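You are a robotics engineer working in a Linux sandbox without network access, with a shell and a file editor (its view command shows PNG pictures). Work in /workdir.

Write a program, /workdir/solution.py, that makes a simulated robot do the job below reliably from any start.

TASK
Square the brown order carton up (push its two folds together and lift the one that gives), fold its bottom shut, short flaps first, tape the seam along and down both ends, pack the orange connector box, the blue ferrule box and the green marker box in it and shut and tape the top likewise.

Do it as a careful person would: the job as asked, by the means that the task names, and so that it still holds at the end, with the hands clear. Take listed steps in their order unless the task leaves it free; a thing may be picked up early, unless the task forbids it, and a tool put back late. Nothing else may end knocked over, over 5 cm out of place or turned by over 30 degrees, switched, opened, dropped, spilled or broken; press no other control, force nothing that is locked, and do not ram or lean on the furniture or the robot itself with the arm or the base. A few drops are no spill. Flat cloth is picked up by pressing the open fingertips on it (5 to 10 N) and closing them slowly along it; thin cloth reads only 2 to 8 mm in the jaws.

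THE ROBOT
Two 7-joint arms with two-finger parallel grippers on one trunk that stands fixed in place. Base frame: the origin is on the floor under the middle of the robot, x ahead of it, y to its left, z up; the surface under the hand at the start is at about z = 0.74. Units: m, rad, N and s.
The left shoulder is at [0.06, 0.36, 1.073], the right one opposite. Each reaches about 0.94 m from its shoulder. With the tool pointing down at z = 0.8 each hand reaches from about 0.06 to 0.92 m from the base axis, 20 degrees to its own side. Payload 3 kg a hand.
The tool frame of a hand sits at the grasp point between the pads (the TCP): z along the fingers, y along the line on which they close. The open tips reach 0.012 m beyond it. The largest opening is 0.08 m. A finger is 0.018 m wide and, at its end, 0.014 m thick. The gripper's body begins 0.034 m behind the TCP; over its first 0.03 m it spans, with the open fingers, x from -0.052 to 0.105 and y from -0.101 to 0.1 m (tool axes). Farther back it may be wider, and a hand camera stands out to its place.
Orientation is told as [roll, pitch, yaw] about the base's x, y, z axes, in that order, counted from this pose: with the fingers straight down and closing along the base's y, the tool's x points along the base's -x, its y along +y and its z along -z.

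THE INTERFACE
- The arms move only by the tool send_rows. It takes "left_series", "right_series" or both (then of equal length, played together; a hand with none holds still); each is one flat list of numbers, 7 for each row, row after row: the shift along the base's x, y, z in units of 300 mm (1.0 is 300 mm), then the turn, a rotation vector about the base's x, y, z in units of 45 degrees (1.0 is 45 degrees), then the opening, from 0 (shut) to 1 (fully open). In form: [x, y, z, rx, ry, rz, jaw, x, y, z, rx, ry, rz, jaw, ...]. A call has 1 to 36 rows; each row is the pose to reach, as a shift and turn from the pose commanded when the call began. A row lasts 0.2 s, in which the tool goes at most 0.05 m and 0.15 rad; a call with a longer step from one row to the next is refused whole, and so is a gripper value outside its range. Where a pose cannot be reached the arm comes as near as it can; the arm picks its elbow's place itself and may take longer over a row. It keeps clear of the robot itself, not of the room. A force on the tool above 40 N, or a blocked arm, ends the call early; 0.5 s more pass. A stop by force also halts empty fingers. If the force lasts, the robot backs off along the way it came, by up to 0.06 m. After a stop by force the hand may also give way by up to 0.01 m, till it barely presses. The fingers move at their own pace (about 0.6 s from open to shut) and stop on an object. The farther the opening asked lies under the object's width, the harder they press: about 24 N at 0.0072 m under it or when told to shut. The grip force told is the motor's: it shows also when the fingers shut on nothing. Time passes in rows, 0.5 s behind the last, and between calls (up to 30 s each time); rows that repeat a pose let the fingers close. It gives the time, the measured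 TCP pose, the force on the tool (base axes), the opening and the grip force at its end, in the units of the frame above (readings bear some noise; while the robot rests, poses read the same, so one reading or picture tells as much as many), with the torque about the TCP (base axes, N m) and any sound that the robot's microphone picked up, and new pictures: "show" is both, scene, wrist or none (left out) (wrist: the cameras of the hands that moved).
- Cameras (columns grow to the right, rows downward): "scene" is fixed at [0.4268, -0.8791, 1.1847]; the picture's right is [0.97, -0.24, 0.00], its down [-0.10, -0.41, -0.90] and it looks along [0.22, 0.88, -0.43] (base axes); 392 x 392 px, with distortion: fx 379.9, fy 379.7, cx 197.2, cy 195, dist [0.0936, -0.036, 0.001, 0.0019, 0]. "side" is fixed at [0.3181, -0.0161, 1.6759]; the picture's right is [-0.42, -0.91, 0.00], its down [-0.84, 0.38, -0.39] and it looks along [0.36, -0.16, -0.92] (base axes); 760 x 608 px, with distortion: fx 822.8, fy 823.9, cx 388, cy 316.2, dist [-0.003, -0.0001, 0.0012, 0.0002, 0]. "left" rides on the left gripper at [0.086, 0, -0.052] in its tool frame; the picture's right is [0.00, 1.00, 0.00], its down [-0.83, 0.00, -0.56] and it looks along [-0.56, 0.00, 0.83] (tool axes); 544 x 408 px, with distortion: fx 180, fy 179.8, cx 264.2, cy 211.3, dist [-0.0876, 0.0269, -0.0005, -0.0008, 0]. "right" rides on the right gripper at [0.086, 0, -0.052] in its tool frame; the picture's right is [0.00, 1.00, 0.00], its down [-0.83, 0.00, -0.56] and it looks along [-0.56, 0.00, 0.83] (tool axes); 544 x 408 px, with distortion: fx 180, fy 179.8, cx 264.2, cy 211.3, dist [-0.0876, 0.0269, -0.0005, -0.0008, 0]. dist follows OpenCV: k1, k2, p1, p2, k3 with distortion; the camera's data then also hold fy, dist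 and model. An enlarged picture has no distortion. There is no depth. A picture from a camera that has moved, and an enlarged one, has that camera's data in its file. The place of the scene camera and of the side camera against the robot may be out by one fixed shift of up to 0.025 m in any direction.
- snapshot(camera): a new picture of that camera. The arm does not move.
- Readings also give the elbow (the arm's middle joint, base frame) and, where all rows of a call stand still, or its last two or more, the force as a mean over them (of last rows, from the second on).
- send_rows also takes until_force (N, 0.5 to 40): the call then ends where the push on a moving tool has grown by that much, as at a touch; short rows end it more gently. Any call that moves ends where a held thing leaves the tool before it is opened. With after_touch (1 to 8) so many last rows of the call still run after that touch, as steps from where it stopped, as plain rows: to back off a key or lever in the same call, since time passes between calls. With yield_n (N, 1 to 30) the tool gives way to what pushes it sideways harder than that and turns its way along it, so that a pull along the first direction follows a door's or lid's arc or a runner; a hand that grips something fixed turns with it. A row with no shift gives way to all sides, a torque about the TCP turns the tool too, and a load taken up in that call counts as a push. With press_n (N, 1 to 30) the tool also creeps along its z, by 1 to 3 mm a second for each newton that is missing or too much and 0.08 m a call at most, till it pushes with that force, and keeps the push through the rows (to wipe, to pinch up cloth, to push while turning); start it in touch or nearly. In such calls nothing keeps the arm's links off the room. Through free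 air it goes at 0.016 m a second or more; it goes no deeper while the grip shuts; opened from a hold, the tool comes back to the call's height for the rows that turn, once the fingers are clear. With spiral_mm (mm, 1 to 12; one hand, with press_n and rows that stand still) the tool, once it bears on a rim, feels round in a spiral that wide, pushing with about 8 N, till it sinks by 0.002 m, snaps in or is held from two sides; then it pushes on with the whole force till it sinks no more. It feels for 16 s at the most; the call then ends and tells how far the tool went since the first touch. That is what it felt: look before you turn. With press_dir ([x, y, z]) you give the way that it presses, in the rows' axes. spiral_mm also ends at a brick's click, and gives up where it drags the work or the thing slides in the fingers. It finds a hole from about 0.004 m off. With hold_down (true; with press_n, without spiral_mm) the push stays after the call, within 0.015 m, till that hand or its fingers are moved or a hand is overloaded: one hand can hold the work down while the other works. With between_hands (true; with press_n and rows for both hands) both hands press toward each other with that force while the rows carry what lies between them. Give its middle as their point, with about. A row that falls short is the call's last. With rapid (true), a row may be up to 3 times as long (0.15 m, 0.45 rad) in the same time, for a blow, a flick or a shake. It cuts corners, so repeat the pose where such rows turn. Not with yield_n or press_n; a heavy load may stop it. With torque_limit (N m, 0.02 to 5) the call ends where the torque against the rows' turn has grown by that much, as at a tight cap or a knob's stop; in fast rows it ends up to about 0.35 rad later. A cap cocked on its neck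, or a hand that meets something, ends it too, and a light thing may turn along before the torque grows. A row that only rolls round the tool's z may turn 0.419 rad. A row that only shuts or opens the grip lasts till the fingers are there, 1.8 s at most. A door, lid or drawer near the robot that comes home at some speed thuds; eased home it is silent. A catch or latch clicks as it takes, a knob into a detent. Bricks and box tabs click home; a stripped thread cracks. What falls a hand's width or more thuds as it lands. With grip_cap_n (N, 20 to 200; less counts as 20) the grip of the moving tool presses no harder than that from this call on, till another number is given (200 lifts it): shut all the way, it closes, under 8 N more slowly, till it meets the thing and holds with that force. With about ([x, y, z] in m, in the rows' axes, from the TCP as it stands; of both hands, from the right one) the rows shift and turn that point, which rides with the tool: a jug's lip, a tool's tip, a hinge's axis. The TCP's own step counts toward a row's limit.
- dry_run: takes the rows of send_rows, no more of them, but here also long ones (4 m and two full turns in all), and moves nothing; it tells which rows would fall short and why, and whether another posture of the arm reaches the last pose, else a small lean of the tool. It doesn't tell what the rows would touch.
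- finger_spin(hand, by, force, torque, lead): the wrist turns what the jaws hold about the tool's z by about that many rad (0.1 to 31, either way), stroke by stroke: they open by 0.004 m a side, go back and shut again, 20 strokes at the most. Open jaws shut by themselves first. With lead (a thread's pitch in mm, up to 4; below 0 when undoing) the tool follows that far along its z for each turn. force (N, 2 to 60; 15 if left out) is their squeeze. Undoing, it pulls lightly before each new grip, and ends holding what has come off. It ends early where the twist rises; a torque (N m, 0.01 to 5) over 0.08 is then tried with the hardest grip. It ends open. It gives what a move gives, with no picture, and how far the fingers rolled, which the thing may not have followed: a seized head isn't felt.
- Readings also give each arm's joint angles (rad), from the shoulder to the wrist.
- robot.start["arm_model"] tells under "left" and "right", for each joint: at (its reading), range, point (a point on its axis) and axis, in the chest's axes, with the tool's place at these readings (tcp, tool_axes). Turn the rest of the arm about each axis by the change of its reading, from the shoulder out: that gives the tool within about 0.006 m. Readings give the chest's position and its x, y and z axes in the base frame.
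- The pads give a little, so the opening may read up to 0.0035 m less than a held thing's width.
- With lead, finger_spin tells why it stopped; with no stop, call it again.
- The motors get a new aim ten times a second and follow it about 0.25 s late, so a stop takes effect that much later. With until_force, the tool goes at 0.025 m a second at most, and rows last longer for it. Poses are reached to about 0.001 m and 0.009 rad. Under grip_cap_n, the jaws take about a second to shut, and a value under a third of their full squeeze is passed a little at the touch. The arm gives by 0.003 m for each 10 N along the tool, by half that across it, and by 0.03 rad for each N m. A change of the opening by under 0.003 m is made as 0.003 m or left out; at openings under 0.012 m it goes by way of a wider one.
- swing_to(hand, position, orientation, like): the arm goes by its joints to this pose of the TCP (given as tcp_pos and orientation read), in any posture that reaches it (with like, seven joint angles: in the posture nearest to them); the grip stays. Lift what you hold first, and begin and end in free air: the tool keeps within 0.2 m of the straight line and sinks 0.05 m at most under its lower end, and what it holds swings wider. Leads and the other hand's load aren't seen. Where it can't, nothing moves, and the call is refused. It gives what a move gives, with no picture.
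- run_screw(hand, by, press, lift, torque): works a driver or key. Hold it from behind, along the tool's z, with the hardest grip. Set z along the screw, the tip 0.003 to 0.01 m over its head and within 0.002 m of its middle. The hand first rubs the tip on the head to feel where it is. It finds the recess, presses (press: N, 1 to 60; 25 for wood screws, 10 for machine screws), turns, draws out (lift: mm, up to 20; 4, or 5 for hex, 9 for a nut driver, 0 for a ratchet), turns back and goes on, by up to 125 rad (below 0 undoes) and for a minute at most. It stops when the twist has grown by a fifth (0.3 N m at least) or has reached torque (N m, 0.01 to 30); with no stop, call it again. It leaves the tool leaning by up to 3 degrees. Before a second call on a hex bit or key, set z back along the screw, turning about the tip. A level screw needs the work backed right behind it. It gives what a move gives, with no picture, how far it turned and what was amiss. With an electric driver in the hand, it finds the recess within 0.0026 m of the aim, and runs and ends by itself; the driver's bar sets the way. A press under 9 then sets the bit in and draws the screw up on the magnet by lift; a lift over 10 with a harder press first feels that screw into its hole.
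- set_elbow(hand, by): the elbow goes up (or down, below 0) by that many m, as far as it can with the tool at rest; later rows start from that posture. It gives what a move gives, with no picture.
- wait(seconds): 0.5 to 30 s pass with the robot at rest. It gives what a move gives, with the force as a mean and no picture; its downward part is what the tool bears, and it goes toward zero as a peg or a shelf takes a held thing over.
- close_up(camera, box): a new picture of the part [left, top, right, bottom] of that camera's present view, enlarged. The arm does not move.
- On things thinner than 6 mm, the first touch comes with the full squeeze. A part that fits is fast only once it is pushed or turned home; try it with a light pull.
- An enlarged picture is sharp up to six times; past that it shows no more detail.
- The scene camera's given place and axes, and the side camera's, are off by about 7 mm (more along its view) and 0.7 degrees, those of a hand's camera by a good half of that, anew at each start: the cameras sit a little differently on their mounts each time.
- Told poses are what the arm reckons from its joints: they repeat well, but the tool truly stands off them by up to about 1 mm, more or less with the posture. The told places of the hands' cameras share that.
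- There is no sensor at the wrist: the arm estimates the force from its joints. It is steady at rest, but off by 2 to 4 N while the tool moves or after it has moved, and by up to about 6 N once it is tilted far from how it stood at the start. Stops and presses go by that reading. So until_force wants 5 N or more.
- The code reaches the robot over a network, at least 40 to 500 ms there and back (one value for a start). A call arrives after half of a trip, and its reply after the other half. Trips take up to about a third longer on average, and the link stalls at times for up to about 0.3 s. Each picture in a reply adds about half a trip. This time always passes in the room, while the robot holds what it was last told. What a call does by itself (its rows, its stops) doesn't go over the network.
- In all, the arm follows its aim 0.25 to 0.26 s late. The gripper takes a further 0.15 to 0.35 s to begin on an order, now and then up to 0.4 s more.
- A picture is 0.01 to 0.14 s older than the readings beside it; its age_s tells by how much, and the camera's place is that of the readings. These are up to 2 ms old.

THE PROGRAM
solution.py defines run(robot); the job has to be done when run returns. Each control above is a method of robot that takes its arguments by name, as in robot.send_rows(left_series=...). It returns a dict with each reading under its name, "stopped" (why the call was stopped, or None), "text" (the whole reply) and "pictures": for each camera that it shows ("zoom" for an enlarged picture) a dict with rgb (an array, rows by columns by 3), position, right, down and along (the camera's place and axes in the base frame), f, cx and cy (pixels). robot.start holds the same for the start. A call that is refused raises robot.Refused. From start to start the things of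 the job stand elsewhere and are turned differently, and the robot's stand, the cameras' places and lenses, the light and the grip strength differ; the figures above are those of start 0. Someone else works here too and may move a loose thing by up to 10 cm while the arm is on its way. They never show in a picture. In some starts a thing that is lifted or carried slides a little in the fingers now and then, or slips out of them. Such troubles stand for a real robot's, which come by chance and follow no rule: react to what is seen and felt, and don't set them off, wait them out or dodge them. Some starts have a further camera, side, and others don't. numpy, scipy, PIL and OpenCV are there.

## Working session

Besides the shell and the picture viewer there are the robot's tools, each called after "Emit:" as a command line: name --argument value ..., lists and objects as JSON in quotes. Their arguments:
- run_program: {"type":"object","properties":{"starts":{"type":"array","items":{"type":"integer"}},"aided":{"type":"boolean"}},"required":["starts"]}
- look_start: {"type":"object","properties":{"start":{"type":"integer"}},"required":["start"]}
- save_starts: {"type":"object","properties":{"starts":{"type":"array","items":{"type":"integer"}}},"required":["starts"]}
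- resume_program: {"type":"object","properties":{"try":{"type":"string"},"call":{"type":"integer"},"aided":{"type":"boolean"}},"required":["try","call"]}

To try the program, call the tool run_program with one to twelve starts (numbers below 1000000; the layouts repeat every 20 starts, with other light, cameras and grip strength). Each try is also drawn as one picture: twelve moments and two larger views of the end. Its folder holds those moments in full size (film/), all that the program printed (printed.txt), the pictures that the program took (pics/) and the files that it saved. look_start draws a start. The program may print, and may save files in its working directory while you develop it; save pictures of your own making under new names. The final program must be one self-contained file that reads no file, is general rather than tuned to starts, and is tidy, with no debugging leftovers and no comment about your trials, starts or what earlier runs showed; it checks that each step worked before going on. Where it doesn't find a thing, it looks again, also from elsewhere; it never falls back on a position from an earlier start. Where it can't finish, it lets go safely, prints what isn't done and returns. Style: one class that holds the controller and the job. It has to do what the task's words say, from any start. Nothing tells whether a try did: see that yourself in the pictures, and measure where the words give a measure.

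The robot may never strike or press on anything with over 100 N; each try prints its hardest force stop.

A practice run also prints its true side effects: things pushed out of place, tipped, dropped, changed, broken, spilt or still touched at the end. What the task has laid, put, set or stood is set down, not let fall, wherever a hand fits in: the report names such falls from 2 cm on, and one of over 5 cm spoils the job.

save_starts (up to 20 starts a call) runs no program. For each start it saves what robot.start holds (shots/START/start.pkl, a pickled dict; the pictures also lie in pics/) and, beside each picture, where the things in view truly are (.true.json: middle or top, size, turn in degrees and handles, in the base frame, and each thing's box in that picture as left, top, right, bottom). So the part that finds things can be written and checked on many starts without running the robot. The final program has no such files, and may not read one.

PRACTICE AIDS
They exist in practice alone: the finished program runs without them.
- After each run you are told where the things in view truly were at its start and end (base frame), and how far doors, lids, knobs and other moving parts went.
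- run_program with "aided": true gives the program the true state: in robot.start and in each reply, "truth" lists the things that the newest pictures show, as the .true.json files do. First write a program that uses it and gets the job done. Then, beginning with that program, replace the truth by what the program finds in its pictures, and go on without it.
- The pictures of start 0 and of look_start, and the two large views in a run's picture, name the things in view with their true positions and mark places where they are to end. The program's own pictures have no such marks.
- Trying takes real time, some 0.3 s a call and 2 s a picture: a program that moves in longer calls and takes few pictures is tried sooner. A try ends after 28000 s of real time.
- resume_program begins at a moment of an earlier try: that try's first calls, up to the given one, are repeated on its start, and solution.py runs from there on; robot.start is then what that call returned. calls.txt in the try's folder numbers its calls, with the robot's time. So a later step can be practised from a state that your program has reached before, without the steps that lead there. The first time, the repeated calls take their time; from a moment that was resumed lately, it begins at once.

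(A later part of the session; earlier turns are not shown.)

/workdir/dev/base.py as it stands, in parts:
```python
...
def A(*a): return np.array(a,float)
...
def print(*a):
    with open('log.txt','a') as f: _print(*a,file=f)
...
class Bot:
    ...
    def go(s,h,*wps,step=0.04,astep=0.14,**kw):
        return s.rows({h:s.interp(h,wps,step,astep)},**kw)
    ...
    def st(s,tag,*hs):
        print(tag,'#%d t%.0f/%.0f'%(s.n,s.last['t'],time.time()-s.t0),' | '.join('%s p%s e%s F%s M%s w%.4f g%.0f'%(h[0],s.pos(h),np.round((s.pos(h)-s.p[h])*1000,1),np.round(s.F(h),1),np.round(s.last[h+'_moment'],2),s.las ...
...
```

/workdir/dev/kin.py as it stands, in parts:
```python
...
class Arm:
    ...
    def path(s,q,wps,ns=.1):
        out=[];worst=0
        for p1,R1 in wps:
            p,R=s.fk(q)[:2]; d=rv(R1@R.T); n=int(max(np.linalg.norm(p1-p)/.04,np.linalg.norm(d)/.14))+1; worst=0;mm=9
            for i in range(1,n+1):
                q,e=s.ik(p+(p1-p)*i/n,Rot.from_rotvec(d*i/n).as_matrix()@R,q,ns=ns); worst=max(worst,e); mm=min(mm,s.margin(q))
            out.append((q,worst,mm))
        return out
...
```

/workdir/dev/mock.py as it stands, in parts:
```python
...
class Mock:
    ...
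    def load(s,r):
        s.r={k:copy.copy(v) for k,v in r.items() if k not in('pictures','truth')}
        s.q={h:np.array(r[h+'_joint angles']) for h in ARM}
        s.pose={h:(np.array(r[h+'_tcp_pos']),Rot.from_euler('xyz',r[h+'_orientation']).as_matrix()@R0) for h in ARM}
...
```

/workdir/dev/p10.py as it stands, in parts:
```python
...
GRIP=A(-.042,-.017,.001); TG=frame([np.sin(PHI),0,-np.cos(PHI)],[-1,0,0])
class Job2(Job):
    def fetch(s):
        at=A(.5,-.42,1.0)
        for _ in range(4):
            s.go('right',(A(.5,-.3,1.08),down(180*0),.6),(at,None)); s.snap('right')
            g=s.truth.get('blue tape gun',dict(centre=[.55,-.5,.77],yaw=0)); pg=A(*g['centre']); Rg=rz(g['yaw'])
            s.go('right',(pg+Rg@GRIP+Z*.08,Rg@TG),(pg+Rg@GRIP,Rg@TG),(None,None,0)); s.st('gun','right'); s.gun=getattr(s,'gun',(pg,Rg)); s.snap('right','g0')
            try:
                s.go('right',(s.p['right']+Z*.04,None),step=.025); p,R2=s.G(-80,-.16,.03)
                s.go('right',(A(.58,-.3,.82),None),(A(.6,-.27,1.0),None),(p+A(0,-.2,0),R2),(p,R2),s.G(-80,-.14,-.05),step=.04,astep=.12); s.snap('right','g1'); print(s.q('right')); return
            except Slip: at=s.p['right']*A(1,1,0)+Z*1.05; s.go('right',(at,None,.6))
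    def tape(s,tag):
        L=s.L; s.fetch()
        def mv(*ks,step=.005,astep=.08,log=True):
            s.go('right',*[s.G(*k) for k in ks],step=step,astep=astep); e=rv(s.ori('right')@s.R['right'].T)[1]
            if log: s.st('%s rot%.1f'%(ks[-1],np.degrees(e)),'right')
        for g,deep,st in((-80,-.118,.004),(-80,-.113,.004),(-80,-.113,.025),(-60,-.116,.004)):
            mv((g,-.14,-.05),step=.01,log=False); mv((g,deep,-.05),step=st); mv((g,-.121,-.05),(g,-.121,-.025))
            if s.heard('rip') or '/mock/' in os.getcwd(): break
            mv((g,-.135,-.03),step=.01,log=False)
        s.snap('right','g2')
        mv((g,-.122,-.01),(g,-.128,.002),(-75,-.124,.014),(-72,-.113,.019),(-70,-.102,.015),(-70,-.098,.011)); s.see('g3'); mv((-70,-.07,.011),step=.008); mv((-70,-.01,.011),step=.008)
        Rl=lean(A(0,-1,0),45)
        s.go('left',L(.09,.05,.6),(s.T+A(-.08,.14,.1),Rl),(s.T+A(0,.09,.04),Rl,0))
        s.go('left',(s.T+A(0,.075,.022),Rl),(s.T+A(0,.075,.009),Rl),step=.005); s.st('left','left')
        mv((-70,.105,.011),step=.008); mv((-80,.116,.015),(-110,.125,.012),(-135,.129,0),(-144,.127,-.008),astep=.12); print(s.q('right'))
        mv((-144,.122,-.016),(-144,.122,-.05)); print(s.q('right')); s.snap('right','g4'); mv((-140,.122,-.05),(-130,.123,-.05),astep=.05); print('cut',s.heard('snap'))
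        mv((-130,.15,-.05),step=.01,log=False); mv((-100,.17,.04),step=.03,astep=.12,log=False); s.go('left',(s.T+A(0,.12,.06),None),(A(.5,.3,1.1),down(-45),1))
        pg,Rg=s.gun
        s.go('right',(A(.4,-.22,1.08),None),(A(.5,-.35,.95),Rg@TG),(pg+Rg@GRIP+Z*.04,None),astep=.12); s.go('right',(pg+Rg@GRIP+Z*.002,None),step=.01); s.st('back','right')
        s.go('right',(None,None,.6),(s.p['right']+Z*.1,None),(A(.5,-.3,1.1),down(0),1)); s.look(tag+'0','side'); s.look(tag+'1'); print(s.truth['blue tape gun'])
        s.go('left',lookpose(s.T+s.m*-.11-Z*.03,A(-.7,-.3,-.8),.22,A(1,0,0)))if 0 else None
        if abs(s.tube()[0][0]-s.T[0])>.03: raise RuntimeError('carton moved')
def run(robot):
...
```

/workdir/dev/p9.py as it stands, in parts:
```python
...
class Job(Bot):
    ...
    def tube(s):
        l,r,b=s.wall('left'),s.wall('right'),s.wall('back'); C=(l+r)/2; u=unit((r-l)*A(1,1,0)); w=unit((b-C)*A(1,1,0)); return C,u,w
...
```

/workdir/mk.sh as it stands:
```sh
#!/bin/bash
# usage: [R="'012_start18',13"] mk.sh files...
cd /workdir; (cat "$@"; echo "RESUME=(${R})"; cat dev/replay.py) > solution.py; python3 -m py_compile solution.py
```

View /workdir/v.png

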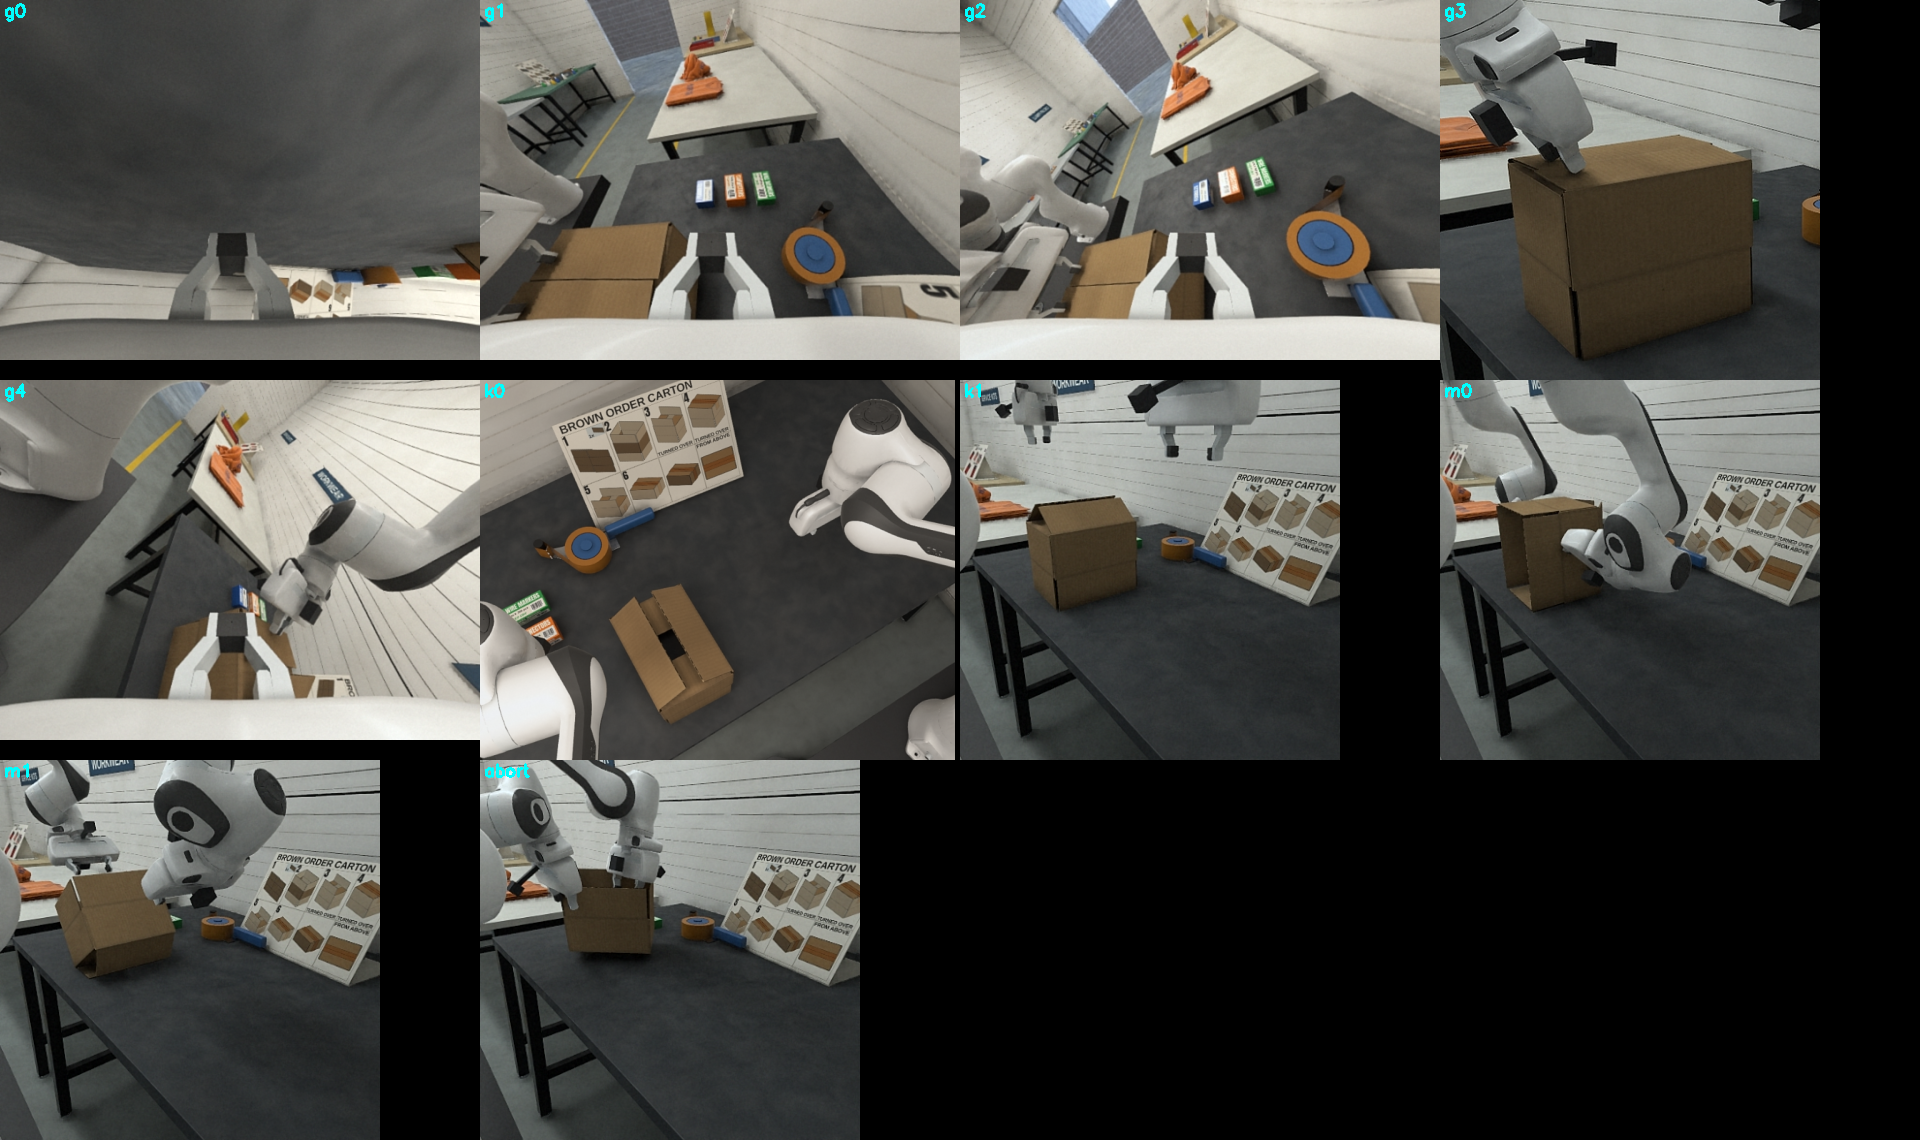

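```bash
cd /workdir; cat > dev/rep.py <<'E'
import pickle,sys,numpy as np
d=sys.argv[1]
for i in range(int(sys.argv[2]),int(sys.argv[3])+1):
    n,r=pickle.load(open('/workdir/runs/%s/rep/%d.pkl'%(d,i),'rb'))
    if not isinstance(r,dict) or 't' not in r: print(i,n,str(r)[:200]); continue
    h=sys.argv[4] if len(sys.argv)>4 else 'right'
    print(i,n,'t%.1f'%r['t'],np.round(r[h+'_tcp_pos'],3),'w',r[h+'_grip_width'],'g',r[h+'_grasp_force'],r[h+'_contact_force'],r[h+'_moment'],(r['stopped'] or '')[:150],[l for l in r['text'].split('\n') if l.startswith('heard')],[(t['centre'],t['yaw'],t['tilt']) for t in r.get('truth') or [] if 'gun' in t['name']])
E
python dev/rep.py 037_start32 62 70; grep -l "left the tool" runs/*/log.txt; for r in 030_start12 031_start12 032_start12 033_start12; do echo $r; grep -n -B3 -A2 "left the tool" runs/$r/log.txt | cut -c1-170; done
```

```text
62 send_rows t140.2 [ 0.5  -0.42  1.  ] w 0.0481 g 0.1 [-0.1, 1.8, 1.7] [-0.15, 0.11, 0.04]  [] []
63 snapshot {'stopped': None, 'text': 'taken', 'taken': '', 'truth': [{'name': 'brown order carton', 'centre': [0.496, -0.011, 0.871], 'size': [0.22, 0.101, 0.004], 'yaw': 0.0, 'tilt': 90, 'foot_top_z': [0.821, 0
64 send_rows t144.1 [ 0.527 -0.53   0.77 ] w 0.0219 g 25.6 [0.5, 1.5, 0.3] [-0.28, 0.31, 0.04]  [] [([0.562, -0.5, 0.769], 18.0, 0)]
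65 snapshot {'stopped': None, 'text': 'taken', 'taken': '', 'truth': [{'name': 'brown order carton', 'centre': [0.496, -0.011, 0.871], 'size': [0.22, 0.101, 0.004], 'yaw': 0.0, 'tilt': 90, 'foot_top_z': [0.821, 0
66 send_rows t145.6 [ 0.527 -0.53   0.809] w 0.0219 g 25.0 [-0.1, 0.1, -4.4] [-0.17, 0.25, -0.04]  [] [([0.562, -0.5, 0.808], 18.0, 0)]
67 send_rows t154.2 [0.721 0.069 1.127] w 0.0 g 19.2 [0.7, 1.3, -1.5] [0.24, -0.11, 0.35] stopped in row 36 (right hand): the held thing left the tool; the commanded pose is now the measured one ['heard: thud'] []
68 send_rows t155.8 [0.722 0.069 1.05 ] w 0.0478 g 0.1 [-0.2, 0.6, -1.0] [0.28, -0.16, 0.04]  [] []
69 send_rows t162.2 [0.718 0.064 1.05 ] w 0.0478 g 0.0 [0.5, -0.6, 1.1] [0.09, 0.06, 0.12]  [] []
70 snapshot {'stopped': None, 'text': 'taken', 'taken': '', 'truth': [{'name': 'brown order carton', 'centre': [0.496, -0.011, 0.871], 'size': [0.22, 0.101, 0.004], 'yaw': 0.0, 'tilt': 90, 'foot_top_z': [0.821, 0
runs/022_start4/log.txt
runs/030_start12/log.txt
runs/032_start12/log.txt
runs/033_start12/log.txt
runs/034_start32/log.txt
runs/037_start32/log.txt
030_start12
59-h0 #91 t179/139 l p[0.4204 0.0709 0.9382] e[-0.1 -1.1  4.2] F[-2.3  0.8 10. ] M[ 0.26  0.02 -0.09] w0.0468 g0 | r p[ 0.4996 -0.3001  1.0498] e[-0.4 -0.1 -0.2] F[0.1 1.
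60-    kbf=90 ktf=0 kw=92 fbf=90 ftf=1 lbf=100 ltf=-0 lw=88 rbf=101 rtf=0 rw=88 [0.503 0.152 0.871] ['blue tape gun']
61-gun #93 t184/152 r p[ 0.5249 -0.5303  0.7672] e[-0.5  0.5  0.2] F[3.4 0.2 1. ] M[ 0.    0.22 -0.2 ] w0.0219 g36 
62:  stop: stopped in row 10 (right hand): the held thing left the tool; the commanded pose is now th
63-ABORT #96 t197/199 l p[0.4205 0.0707 0.9404] e[ 0.  -1.3  6.4] F[-1.6 -0.2  4.9] M[ 0.34 -0.14  0.05] w0.0474 g0 | r p[0.7147 0.0744 1.0391] e[0. 0. 0.] F[0.7 0.9 3. ]
64-Traceback lution.py", line 251, in tape
031_start12
032_start12
59-======== live from here 92
60-    kbf=90 ktf=0 kw=92 fbf=90 ftf=1 lbf=100 ltf=-0 lw=88 rbf=101 rtf=0 rw=88 [0.503 0.152 0.871] ['blue tape gun']
61-gun #93 t185/13 r p[ 0.5248 -0.5301  0.7669] e[-0.6  0.7 -0.1] F[ 3.  -0.7  3.2] M[ 0.09  0.42 -0.12] w0.0219 g36 
62:  stop: stopped in row 7 (right hand): the held thing left the tool; the commanded pose is now the
63-h1 #97 t198/57 r p[0.7151 0.0743 1.0385] e[0.2 0.3 0. ] F[2.4 1.2 2.3] M[-0.53  0.28  0.07] w0.0000 g26 
033_start12
59-======== live from here 92
60-    kbf=90 ktf=0 kw=92 fbf=90 ftf=1 lbf=100 ltf=-0 lw=88 rbf=101 rtf=0 rw=88 [0.503 0.152 0.871] ['blue tape gun']
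61-gun #93 t185/11 r p[ 0.5251 -0.5303  0.7672] e[-0.3  0.5  0.2] F[ 1.5 -0.3  1. ] M[ 0.1  -0.2  -0.04] w0.0219 g36 
62:  stop: stopped in row 1 (right hand): the held thing left the tool; the commanded pose is now the
63-g1 #97 t194/32 l p[0.4206 0.0707 0.9404] e[ 0.1 -1.3  6.4] F[-1.9 -0.6  6.1] M[ 0.29 -0.11 -0.05] w0.0473 g0 | r p[0.7256 0.0738 1.1279] e[ 0.7 -0.2 -0.6] F[3.  1.1 1.
64-    kbf=88 ktf=0 kw=92 fbf=88 ftf=1 lbf=100 ltf=-0 lw=88 rbf=101 rtf=0 rw=88 [0.503 0.152 0.871] ['blue tape gun']
```

```bash
cd /workdir; cat > dev/slips.py <<'E'
import pickle,sys,glob,os,numpy as np
for d in sorted(glob.glob('/workdir/runs/*')):
    fs=sorted(glob.glob(d+'/rep/*.pkl'),key=lambda f:int(os.path.basename(f)[:-4]))
    if not fs or int(os.path.basename(d)[:3])<int(sys.argv[1]): continue
    held={}; out=[]
    for f in fs:
        live=not os.path.islink(f)
        try: n,r=pickle.load(open(f,'rb'))
        except Exception: continue
        if not isinstance(r,dict) or 't' not in r: continue
        for h in('left','right'):
            w,g=r[h+'_grip_width'],r[h+'_grasp_force']
            slip='left the tool' in (r['stopped'] or '') and h in r['stopped']
            if w>.015 and g>10 and not slip:
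                if h not in held: held[h]=(r['t'],w)
            elif h in held:
                if live: out.append('%s w%.3f %.1fs%s'%(h[0],held[h][1],r['t']-held[h][0],' SLIP w%.3f g%.0f z%.2f'%(w,g,r[h+'_tcp_pos'][2]) if slip else ''))
                del held[h]
    if out: print(os.path.basename(d),' | '.join(out))
E
python dev/slips.py 0; grep -n "tape gun middle" runs/03[023]_start12/printed.txt | head; for r in 030_start12 032_start12 033_start12; do python - <<E
import pickle,glob,os
fs=sorted(glob.glob('runs/$r/rep/*.pkl'),key=lambda f:int(os.path.basename(f)[:-4]))
for f in fs[-6:]:
    n,r=pickle.load(open(f,'rb'))
    print('$r',f[-7:],[(t['centre'],t['yaw'],t['tilt']) for t in r.get('truth') or [] if 'gun' in t['name']])
E
done
```

```text
020_start18 l w0.046 4.4s | l w0.049 4.5s
022_start11 l w0.046 5.4s | l w0.051 4.8s | l w0.049 4.6s
022_start12 l w0.047 4.0s | l w0.051 4.6s | l w0.049 5.1s
022_start15 l w0.047 5.6s | l w0.051 4.6s | l w0.049 3.3s
022_start38 l w0.047 4.4s | l w0.051 4.4s | l w0.049 4.8s
022_start4 l w0.047 4.3s | l w0.051 4.9s | l w0.049 1.5s SLIP w0.002 g0 z0.82
022_start6 l w0.047 4.6s | l w0.051 3.6s | l w0.049 3.6s
030_start12 r w0.022 13.2s SLIP w0.000 g26 z1.04
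032_start12 r w0.022 11.8s SLIP w0.000 g26 z1.13
033_start12 r w0.022 1.6s
034_start32 l w0.047 4.3s | l w0.051 4.9s | l w0.049 1.6s SLIP w0.036 g0 z0.82
034_start38 l w0.047 4.2s | l w0.051 4.2s | l w0.049 4.8s
035_start32 l w0.047 4.1s | l w0.051 4.7s | l w0.049 4.8s
035_start38 l w0.046 4.0s | l w0.051 4.0s | l w0.049 4.4s
036_start32 r w0.022 92.5s
037_start32 r w0.022 10.1s SLIP w0.000 g19 z1.13
030_start12 /92.pkl []
030_start12 /93.pkl [([0.562, -0.5, 0.769], 18.0, 0)]
030_start12 /94.pkl [([0.561, -0.501, 0.888], 18.0, 1)]
030_start12 /95.pkl [([0.734, -0.099, 1.081], 177.0, 90)]
030_start12 /96.pkl []
030_start12 /97.pkl []
032_start12 /92.pkl []
032_start12 /93.pkl [([0.562, -0.5, 0.769], 18.0, 0)]
032_start12 /94.pkl [([0.561, -0.5, 0.888], 18.0, 1)]
032_start12 /95.pkl [([0.734, -0.127, 1.081], 178.0, 90)]
032_start12 /96.pkl []
032_start12 /97.pkl []
033_start12 /94.pkl [([0.548, -0.516, 0.822], 21.0, 48)]
033_start12 /95.pkl [([0.562, -0.601, 0.769], 54.0, 0)]
033_start12 /96.pkl [([0.562, -0.601, 0.769], 54.0, 0)]
033_start12 /97.pkl []
033_start12 /98.pkl []
033_start12 /99.pkl []
```

```bash
cd /workdir; python - <<'E'
s=open('dev/p10.py').read()
s=s.replace("(pg+Rg@GRIP,Rg@TG),(None,None,0)); s.st('gun','right');","(pg+Rg@GRIP,Rg@TG)); s.go('right',(None,None,0,3),grip_cap_n=24); s.st('gun','right');")
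s=s.replace("except Slip: at=s.p['right']*A(1,1,0)+Z*1.05; s.go('right',(at,None,.6))","except Slip: raise")
s=s.replace("if abs(s.tube()[0][0]-s.T[0])>.03:","if abs(s.tube()[0][0]-s.T[0])>.03 or s.truth['carton back bottom flap']['now']<80 and '/mock/' not in os.getcwd():")
open('dev/p10.py','w').write(s)
E
R="'035_start38',63" ./mk.sh dev/base.py dev/p9.py dev/p10.py; python dev/mock.py 38; sed -n 60,66p runs/035_start38/calls.txt
```

```text
mock 38: calls 0, t 0 Traceback ^^^^^^^^^^^^
  File "/workdir/solution.py", line 75, in go2
    return s.rows({'left':s.interp('left',L,step,astep),'right':s.interp('right',Rr,step,astep)},**kw)
           ~~~~~~^^^^^^^^^^^^^^^^^^^^^^^^^^^^^^^^^^^^^^^^^^^^^^^^^^^^^^^^^^^^^^^^^^^^^^^^^^^^^^^^^^^^^
  File "/workdir/solution.py", line 58, in rows
    r=s.take(s.r.send_rows(**a,**kw)); s.n+=1
             ~~~~~~~~~~~~~^^^^^^^^^^
  File "/workdir/solution.py", line 387, in call
    if s.name!=name: raise RuntimeError('replay out of step at %d: %s vs %s'%(s.i,s.name,name))
                     ^^^^^^^^^^^^^^^^^^^^^^^^^^^^^^^^^^^^^^^^^^^^^^^^^^^^^^^^^^^^^^^^^^^^^^^^^^
RuntimeError: replay out of step at 19: snapshot vs send_rows


60 123.7 s snapshot
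61 127.0 s send_rows
62 130.8 s send_rows
63 133.4 s send_rows
64 133.5 s close_up
65 135.1 s send_rows
66 135.2 s snapshot
```

Emit:
resume_program --try "035_start38" --call 63 --aided true

```text
start 38: the program ran to its end; ended at 359 s after 106 calls; force stops 1, the hardest at 51 N; side effects: oc carton left top is still touched; picture: runs/038_start38/film.png
truly, at the start (base frame, m): brown order carton middle [0.549, -0.192, 0.742], turned -91.0 degrees; orange connector box middle [0.489, 0.146, 0.76], turned 115.0 degrees; brown order carton inside top [0.504, -0.191, 0.823], turned -91.0 degrees; blue ferrule box middle [0.344, 0.098, 0.758], turned -116.0 degrees; green marker box middle [0.592, 0.098, 0.756], turned -107.0 degrees; brown order carton back wall middle [0.546, -0.352, 0.751], turned to 178.0 degrees (shut 90.0, open 0.0); brown order carton back top flap middle [0.637, -0.354, 0.751], turned to 0.0 degrees (shut 90.0, open 0.0); brown order carton back bottom flap middle [0.454, -0.35, 0.751], turned to 0.0 degrees (shut 90.0, open 0.0); brown order carton front top flap middle [0.64, -0.194, 0.742], turned to 0.0 degrees (shut 90.0, open 0.0); brown order carton left wall middle [0.55, -0.162, 0.748], turned to 2.0 degrees (shut 90.0, open 0.0); brown order carton left top flap middle [0.637, -0.164, 0.748], turned to 0.0 degrees (shut 90.0, open 0.0); brown order carton front bottom flap middle [0.458, -0.19, 0.742], turned to 0.0 degrees (shut 90.0, open 0.0); brown order carton left bottom flap middle [0.462, -0.16, 0.748], turned to 0.0 degrees (shut 90.0, open 0.0); carton leaflet middle [0.851, -0.245, 0.873], turned -109.0 degrees; blue tape gun middle [0.535, -0.606, 0.769], turned 18.0 degrees
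truly, at the end (base frame, m): brown order carton middle [0.469, -0.002, 0.792], turned 172.0 degrees; orange connector box middle [0.479, 0.084, 0.764], turned 83.0 degrees; brown order carton inside top [0.48, 0.079, 0.748], turned 172.0 degrees; blue ferrule box middle [0.41, 0.093, 0.765], turned -97.0 degrees; green marker box middle [0.549, 0.075, 0.763], turned -96.0 degrees; brown order carton right top flap middle [0.346, 0.096, 0.875], turned to -28.5 degrees (shut 90.0, open 0.0); brown order carton left wall middle [0.587, 0.065, 0.792], turned to 87.6 degrees (shut 90.0, open 0.0); brown order carton left top flap middle [0.554, 0.068, 0.816], turned to 123.9 degrees (shut 90.0, open 0.0); brown order carton right wall middle [0.366, 0.095, 0.792], turned to 87.6 degrees (shut 90.0, open 0.0); brown order carton left bottom flap middle [0.547, 0.069, 0.746], turned to 89.9 degrees (shut 90.0, open 0.0); brown order carton right bottom flap middle [0.406, 0.091, 0.746], turned to 89.9 degrees (shut 90.0, open 0.0); brown order carton front top flap middle [0.465, -0.03, 0.872], turned to -45.2 degrees (shut 90.0, open 0.0); brown order carton back top flap middle [0.488, 0.19, 0.872], turned to -45.3 degrees (shut 90.0, open 0.0); brown order carton back wall middle [0.484, 0.161, 0.792], turned to 92.4 degrees (shut 90.0, open 0.0); brown order carton front bottom flap middle [0.474, 0.039, 0.742], turned to 90.2 degrees (shut 90.0, open 0.0); brown order carton back bottom flap middle [0.479, 0.121, 0.742], turned to 90.1 degrees (shut 90.0, open 0.0)
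truly, parts that move: brown order carton back wall turns from 90 (shut) to 0 (open) degrees: 178 at the start, 50.6 to 178 on the way, 92.4 at the end; brown order carton back top flap turns from 90 (shut) to 0 (open) degrees: 0 at the start, -92.4 to 1.5 on the way, -45.3 at the end; brown order carton back bottom flap turns from 90 (shut) to 0 (open) degrees: 0 at the start, -0.8 to 90.3 on the way, 90.1 at the end; brown order carton front top flap turns from 90 (shut) to 0 (open) degrees: 0 at the start, -92.2 to 1 on the way, -45.2 at the end; brown order carton left wall turns from 90 (shut) to 0 (open) degrees: 2 at the start, 2 to 129.4 on the way, 87.6 at the end; brown order carton left top flap turns from 90 (shut) to 0 (open) degrees: 0 at the start, -92.6 to 136.8 on the way, 123.9 at the end; brown order carton front bottom flap turns from 90 (shut) to 0 (open) degrees: 0 at the start, 0 to 90.3 on the way, 90.2 at the end; brown order carton left bottom flap turns from 90 (shut) to 0 (open) degrees: 0 at the start, 0 to 165.7 on the way, 89.9 at the end
```

```bash
cd /workdir; M='s/x/x/' ./lgs 200 80 | sed 's/ e\[[^]]*\]//g'; ./vw 5 390 330 'g*.png' 'k*.png' 'm*.png' 'n*.png' 'p?.png' 'q*.png' 'r*.png' abort.png
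```

```text
/workdir/runs/038_start38
======== live from here 63
h0 #63 l p[0.4197 0.0708 0.9384] F[-1.8 0.4 9.5] M[0.02 0.14 0.12] w0.0476 g0 | r p[0.4998 -0.2995 1.0498] F[-1.1 0.4 3.7] M[-0.11 -0.19 0.17] 
 kbf=90 ktf=1 fbf=90 ftf=1 lbf=90 lw=88 rbf=90 [0.504 0.154 0.871] ['blue tape gun']
gun #68 r p[0.5003 -0.6347 0.7697] F[-0.4 0.9 2.4] M[0.27 -0.11 0.18] w0.0218 g25 
[0.723 0.684 -0.456 1.484 1.693 1.306 1.281]
(-80, -0.118, -0.05) rot-1.4 #75 r p[0.6838 0.0688 1.0467] F[6.4 -0.3 -1.6] M[-0.07 -0.68 0.26] w0.0221 g25 
(-80, -0.121, -0.025) rot-0.7 #76 r p[0.6859 0.0692 1.0711] F[2. -1.7 -1.9] M[-0.16 -0.49 -0.3] w0.0221 g25 
(-80, -0.113, -0.05) rot-1.6 #79 r p[0.6795 0.0689 1.0473] F[7.6 -1.2 -1.3] M[-0.15 -0.78 0.01] w0.0224 g27 
(-80, -0.121, -0.025) rot-0.3 #80 r p[0.6859 0.07 1.0708] F[4.9 -0.4 -1.8] M[-0.3 -0.18 0.28] w0.0221 g26 
(-80, -0.113, -0.05) rot-1.5 #83 r p[0.6789 0.069 1.0477] F[5.6 -1.7 -1.2] M[0.08 -0.74 -0.01] w0.0224 g28 
(-80, -0.121, -0.025) rot-0.3 #84 r p[0.686 0.0702 1.0712] F[1.7 0. -1.8] M[-0.2 -0.13 -0.06] w0.0221 g24 
(-60, -0.116, -0.05) rot-1.4 #87 r p[0.7377 0.0687 1.0145] F[6.8 -1.7 -0.5] M[-0.26 -0.9 0.27] w0.0224 g26 
(-60, -0.121, -0.025) rot-0.2 #88 r p[0.7411 0.0698 1.0389] F[0.8 -0.8 -2.5] M[-0.09 -0.25 0.01] w0.0224 g25 
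(-70, -0.098, 0.011) rot0.8 #91 r p[0.6913 0.0691 1.0974] F[4.8 0.4 7.6] M[-0.45 0.58 0.51] w0.0221 g23 ['heard: rip']
g3 #91 l p[0.4199 0.0715 0.9381] F[1.3 -0.4 10.1] M[0.02 0.21 0.] w0.0483 g0 | r p[0.6913 0.0691 1.0974] F[4.8 0.4 7.6] M[-0.45 0.58 0.51] w0.0221 g23 ['heard: rip']
 kbf=90 ktf=1 fbf=90 ftf=1 lbf=90 lw=88 rbf=90 [0.503 0.154 0.871] ['blue tape gun']
(-70, -0.07, 0.011) rot0.9 #93 r p[0.6633 0.0695 1.0966] F[2. -1.6 6.9] M[-0.21 0.65 0.07] w0.0221 g23 ['heard: rip']
(-70, -0.01, 0.011) rot0.9 #94 r p[0.603 0.0699 1.0961] F[3.6 0.4 6.6] M[-0.25 0.64 0.23] w0.0221 g24 ['heard: rip']
left #96 l p[0.5011 0.1467 0.9381] F[-0.3 -1.2 13.3] M[-0.17 0.13 0.] w0.0000 g33 
(-70, 0.105, 0.011) rot1.2 #97 r p[0.4875 0.0704 1.0941] F[0.2 -1. 3.4] M[-0.16 0.88 0.18] w0.0224 g24 ['heard: rip, rip']
(-144, 0.127, -0.008) rot0.6 #99 r p[0.2449 0.0719 1.0487] F[-1.5 -0.8 -0.6] M[-0.17 0.64 0.32] w0.0221 g23 
[0.988 -0.382 0.155 2.773 2.838 0.663 -0.693]
(-144, 0.122, -0.05) rot0.9 #100 r p[0.249 0.0716 1.0071] F[-0.9 0.6 -1.2] M[-0.04 0.9 0.29] w0.0224 g25 
[0.96 -0.267 0.157 2.8 2.854 0.799 -0.747]
(-130, 0.123, -0.05) rot0.6 #102 r p[0.2845 0.0713 1.0329] F[-1.2 -0.3 -1.4] M[-0.25 0.7 0.06] w0.0224 g25 ['heard: snap']
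cut True
back #107 r p[0.4997 -0.6351 0.7719] F[-1.7 0.6 -1.2] M[-0.33 0.11 -0.01] w0.0221 g23 
 k0 kbf=90 ktf=2 fbf=90 ftf=1 lbf=90 lw=88 rbf=90 [[0.387, 0.076, 0.871], [0.61, 0.075, 0.871], [0.502, 0.157, 0.871]]
 k1 kbf=90 ktf=2 fbf=90 ftf=1 lbf=90 lw=88 rbf=90 [[0.387, 0.076, 0.871], [0.61, 0.075, 0.871], [0.502, 0.157, 0.871]]
{'name': 'blue tape gun', 'centre': [0.539, -0.604, 0.769], 'size': [0.307, 0.125, 0.058], 'yaw': 18.0, 'tilt': 0, 'foot_top_z': [0.74, 0.798], 'handles': [[0.455, -0.649, 0.769]], 'n': 107}
squeeze #113 l p[0.5037 0.1733 0.8614] F[-0.1 6.1 -1.5] M[-0.15 0. 0.03] | r p[0.503 -0.0214 0.8607] F[1.8 -7.3 3.3] M[-0.15 -0.02 0.39] 
turned #114 l p[0.4957 0.1726 0.853] F[-0.4 11.7 -2.3] M[-0.14 0.05 0.29] | r p[0.4954 -0.0216 0.8532] F[0.2 -12.8 3.5] M[-0.3 -0.09 0.29] 
 m0 kbf=90 ktf=1 fbf=90 ftf=1 lbf=90 lw=88 rbf=90 [[0.503, 0.071, 0.965], [0.504, 0.08, 0.742], [0.505, 0.157, 0.854]]
squeeze #118 l p[0.4932 0.1742 0.8697] F[-1.6 9.6 1.9] M[0.4 0.14 -0.01] | r p[0.4924 -0.0226 0.8703] F[1.9 -9.6 5.3] M[0.24 -0.03 0.34] 
turned #119 l p[0.5143 0.1665 0.8072] F[-4.1 10.4 0.7] M[0.02 -0.01 -0.4] | r p[0.5168 -0.0284 0.807] F[5.2 -11.9 1.8] M[-0.11 0.3 0.5] 
 m1 kbf=90 ktf=1 fbf=90 ftf=1 lbf=90 lw=88 rbf=90 [[0.61, 0.068, 0.792], [0.387, 0.078, 0.792], [0.499, 0.155, 0.792]]
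splay #127 l p[0.5044 0.2129 0.8561] F[0.5 -2.6 3.8] M[0.02 0.19 0.29] | r p[0.4925 -0.0665 0.8566] F[1.5 2.8 6.6] M[-0.05 0.21 0.2] 
 n0 kbf=90 ktf=-46 fbf=90 ftf=-46 lbf=90 lw=88 rbf=90 [[0.61, 0.067, 0.792], [0.386, 0.077, 0.792], [0.498, 0.154, 0.792]]
splay #132 l p[0.6682 0.0652 0.8519] F[-3.2 -0.1 1.8] M[-0.16 0.05 0.1] | r p[0.329 0.0808 0.8517] F[-0.3 0.2 4.9] M[-0.05 -0.1 0.27] 
 n1 kbf=90 ktf=-45 fbf=90 ftf=-45 lbf=90 ltf=-46 lw=88 rbf=90 rtf=-46 [[0.609, 0.064, 0.792], [0.387, 0.082, 0.792], [0.502, 0.155, 0.792]]
green marker box #138 l p[0.8005 0.3212 0.7699] F[0.7 0.9 -0.4] M[-0.18 0.17 0.1] w0.0462 g42 
-20 #140 l p[0.558 0.0728 0.809] F[0.5 1.8 -0.2] M[-0.16 0.12 0.03] w0.0462 g42 
put #141 l p[0.5574 0.0733 0.7888] F[0.9 0.9 -1.2] M[0.01 0.12 0.23] w0.0462 g42 
 qg kbf=90 ktf=-45 fbf=90 ftf=-45 lbf=90 ltf=-46 lw=88 rbf=90 rtf=-46 [[0.609, 0.064, 0.792], [0.387, 0.082, 0.792], [0.502, 0.155, 0.792]]
[0.57, 0.073, 0.763] -93.0
blue ferrule box #148 l p[0.6304 0.3202 0.7738] F[0.6 1.5 -2.7] M[-0.02 0.19 0.04] w0.0483 g42 
-20 #150 l p[0.4476 0.0821 0.8129] F[1.3 1.6 -2.7] M[-0.11 0.46 0.25] w0.0483 g42 
put #151 l p[0.4479 0.0822 0.7928] F[-1.5 1.2 -2.4] M[0.02 0.19 0.2] w0.0483 g42 
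 qb kbf=90 ktf=-45 fbf=90 ftf=-45 lbf=90 ltf=-46 lw=88 rbf=90 rtf=-46 [[0.609, 0.064, 0.792], [0.387, 0.082, 0.792], [0.502, 0.155, 0.792]]
[0.432, 0.083, 0.765] -95.0
orange connector box #158 l p[0.7192 0.321 0.7775] F[1.4 1.2 -0.4] M[-0.15 0.3 0.11] w0.0507 g42 
-20 #160 l p[0.501 0.0777 0.8138] F[-0.1 0.4 -3.1] M[-0.01 0.1 0.24] w0.0507 g41 
put #161 l p[0.501 0.0777 0.7939] F[0.7 1. -1.] M[-0.18 0.23 0.13] w0.0507 g41 
 qo kbf=90 ktf=-45 fbf=90 ftf=-45 lbf=90 ltf=-46 lw=88 rbf=90 rtf=-46 [[0.609, 0.064, 0.792], [0.387, 0.082, 0.792], [0.502, 0.155, 0.792]]
[0.501, 0.078, 0.763] 86.0
 REACH ['left hand out of reach, approached as far as the arm can: row 7 (row 7: the arm is stretched; short by 0.005 m and 0.0 rad)']
 stop: stopped in row 7 (right hand): the force on the tool passed its limit at 51 N (the reading
ABORT #168 l p[0.6154 0.0622 0.8333] F[-1.5 1.4 6.6] M[-0.03 0.68 -0.05] | r p[0.3718 0.0839 0.8866] F[1.9 -0.3 0.9] M[0.13 0.26 0.1] 
Traceback th(*ks,**kw): s.go2([P(-u,*k) for k in ks],[P(u,*k) for k in ks],**kw)
 ~~~~~^^^^^^^^^^^^^^^^^^^^^^^^^^^^^^^^^^^^^^^^^^^^^^^^^^^
 File "solution.py", line 75, in go2
 return s.rows({'left':s.interp('left',L,step,astep),'right':s.interp('right',Rr,step,astep)},**kw)
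 ~~~~~~^^^^^^^^^^^^^^^^^^^^^^^^^^^^^^^^^^^^^^^^^^^^^^^^^^^^^^^^^^^^^^^^^^^^^^^^^^^^^^^^^^^^^
 File "solution.py", line 68, in rows
 if 'as was asked' not in r['stopped'] and s.strict: s.st('ABORT'); s.snap('scene','abort'); raise RuntimeError('stop')
 ^^^^^^^^^^^^^^^^^^^^^^^^^^
RuntimeError: stop
```

View /workdir/v.png

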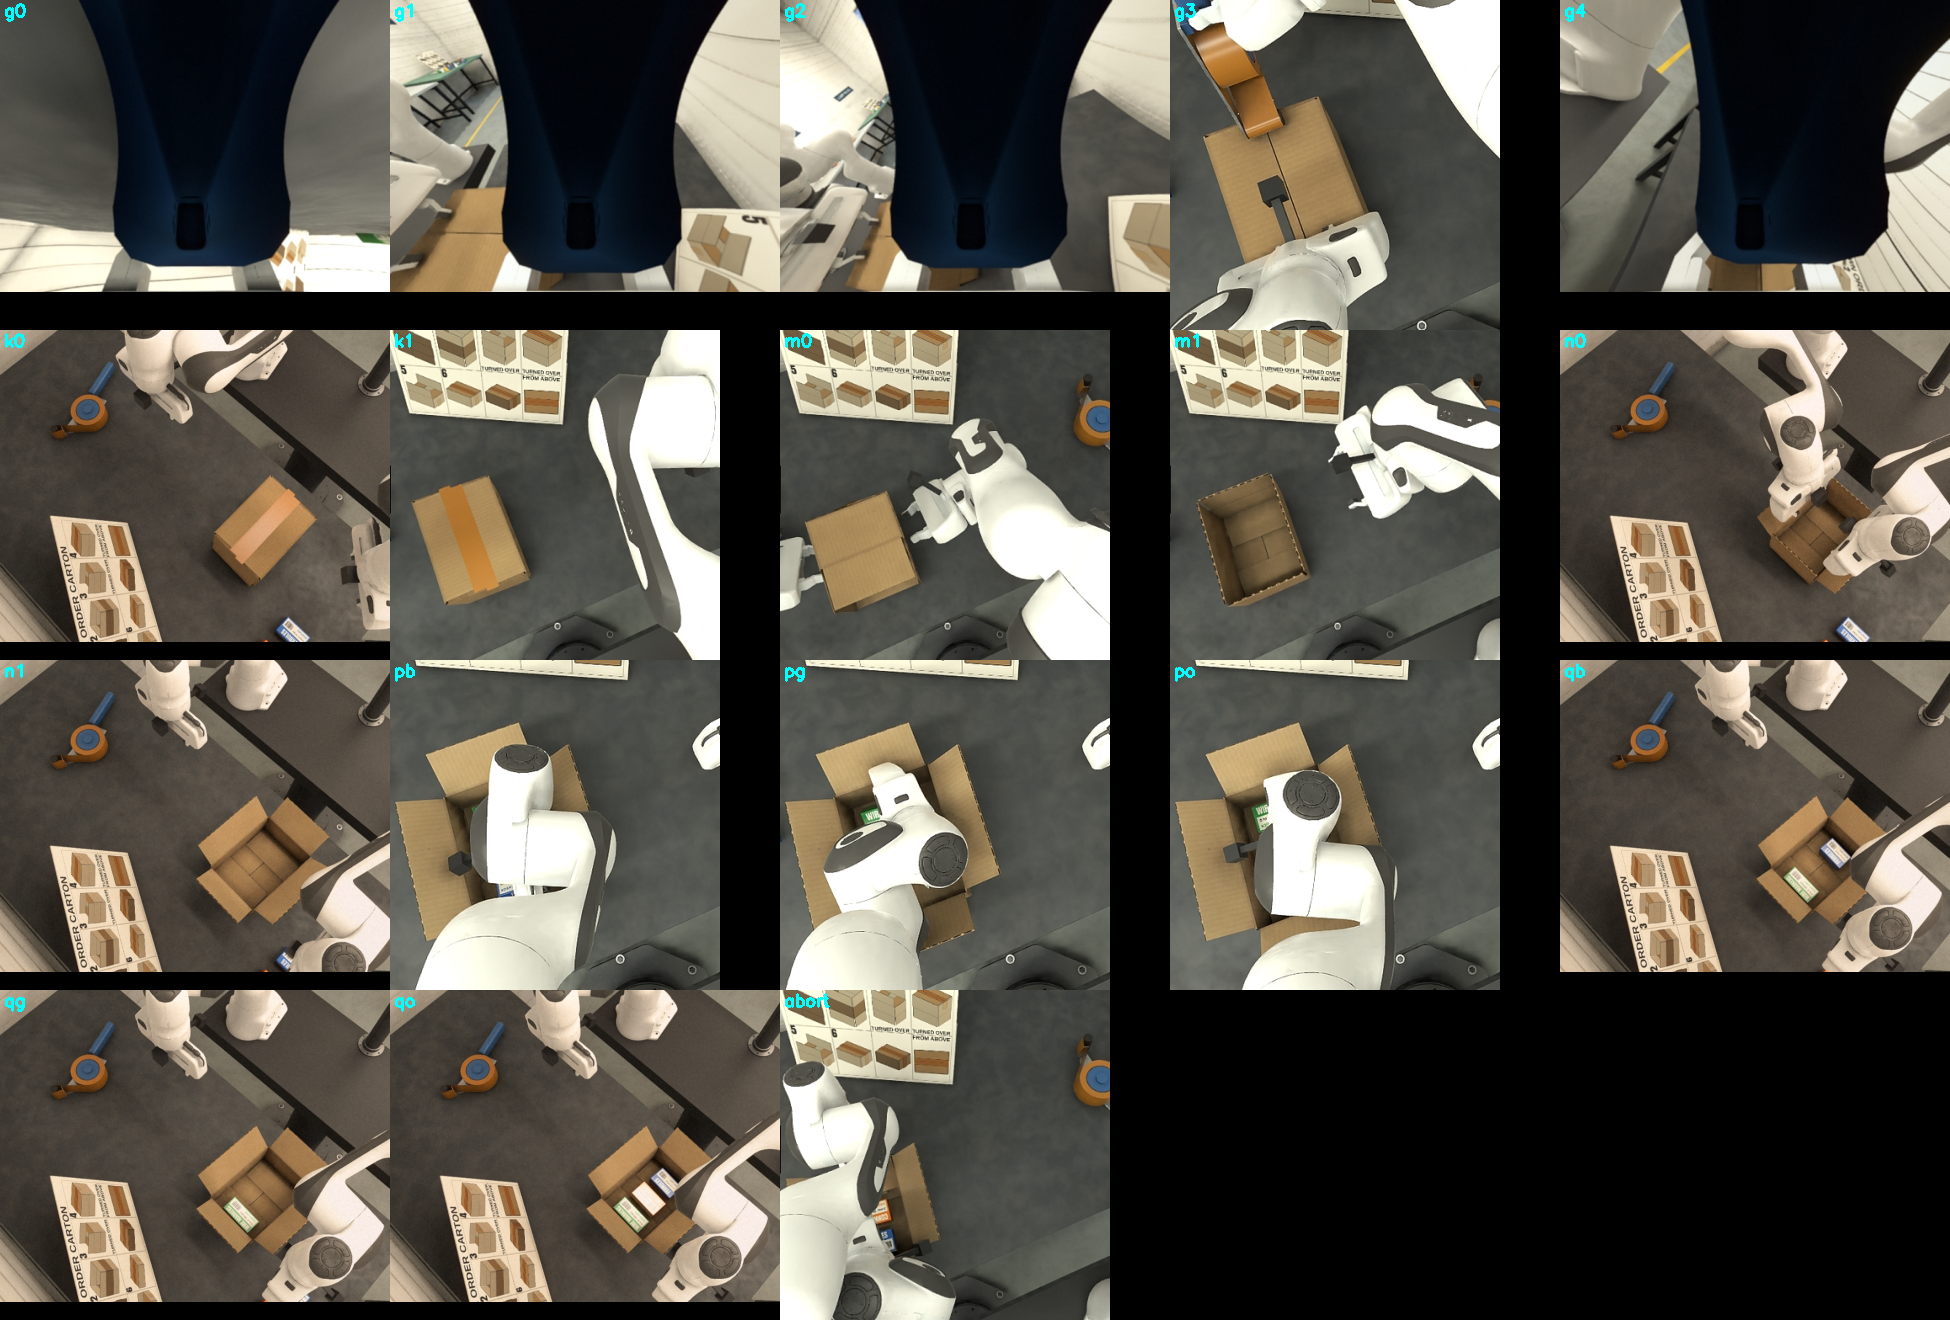

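```bash
cd /workdir; python - <<'E'
import cv2
a=cv2.imread('runs/038_start38/k0.png'); b=cv2.imread('runs/038_start38/k1.png'); c=cv2.imread('runs/038_start38/g3.png')
print(a.shape,b.shape,c.shape)
f=lambda x:cv2.resize(x,(650,650),interpolation=cv2.INTER_CUBIC)
cv2.imwrite('v.png',cv2.hconcat([f(a[270:510,400:640]),f(b[160:340,10:190]),f(c[:c.shape[0]*6//10,:c.shape[1]*6//10])]))
E
```

```text
(608, 760, 3) (392, 392, 3) (392, 392, 3)
```

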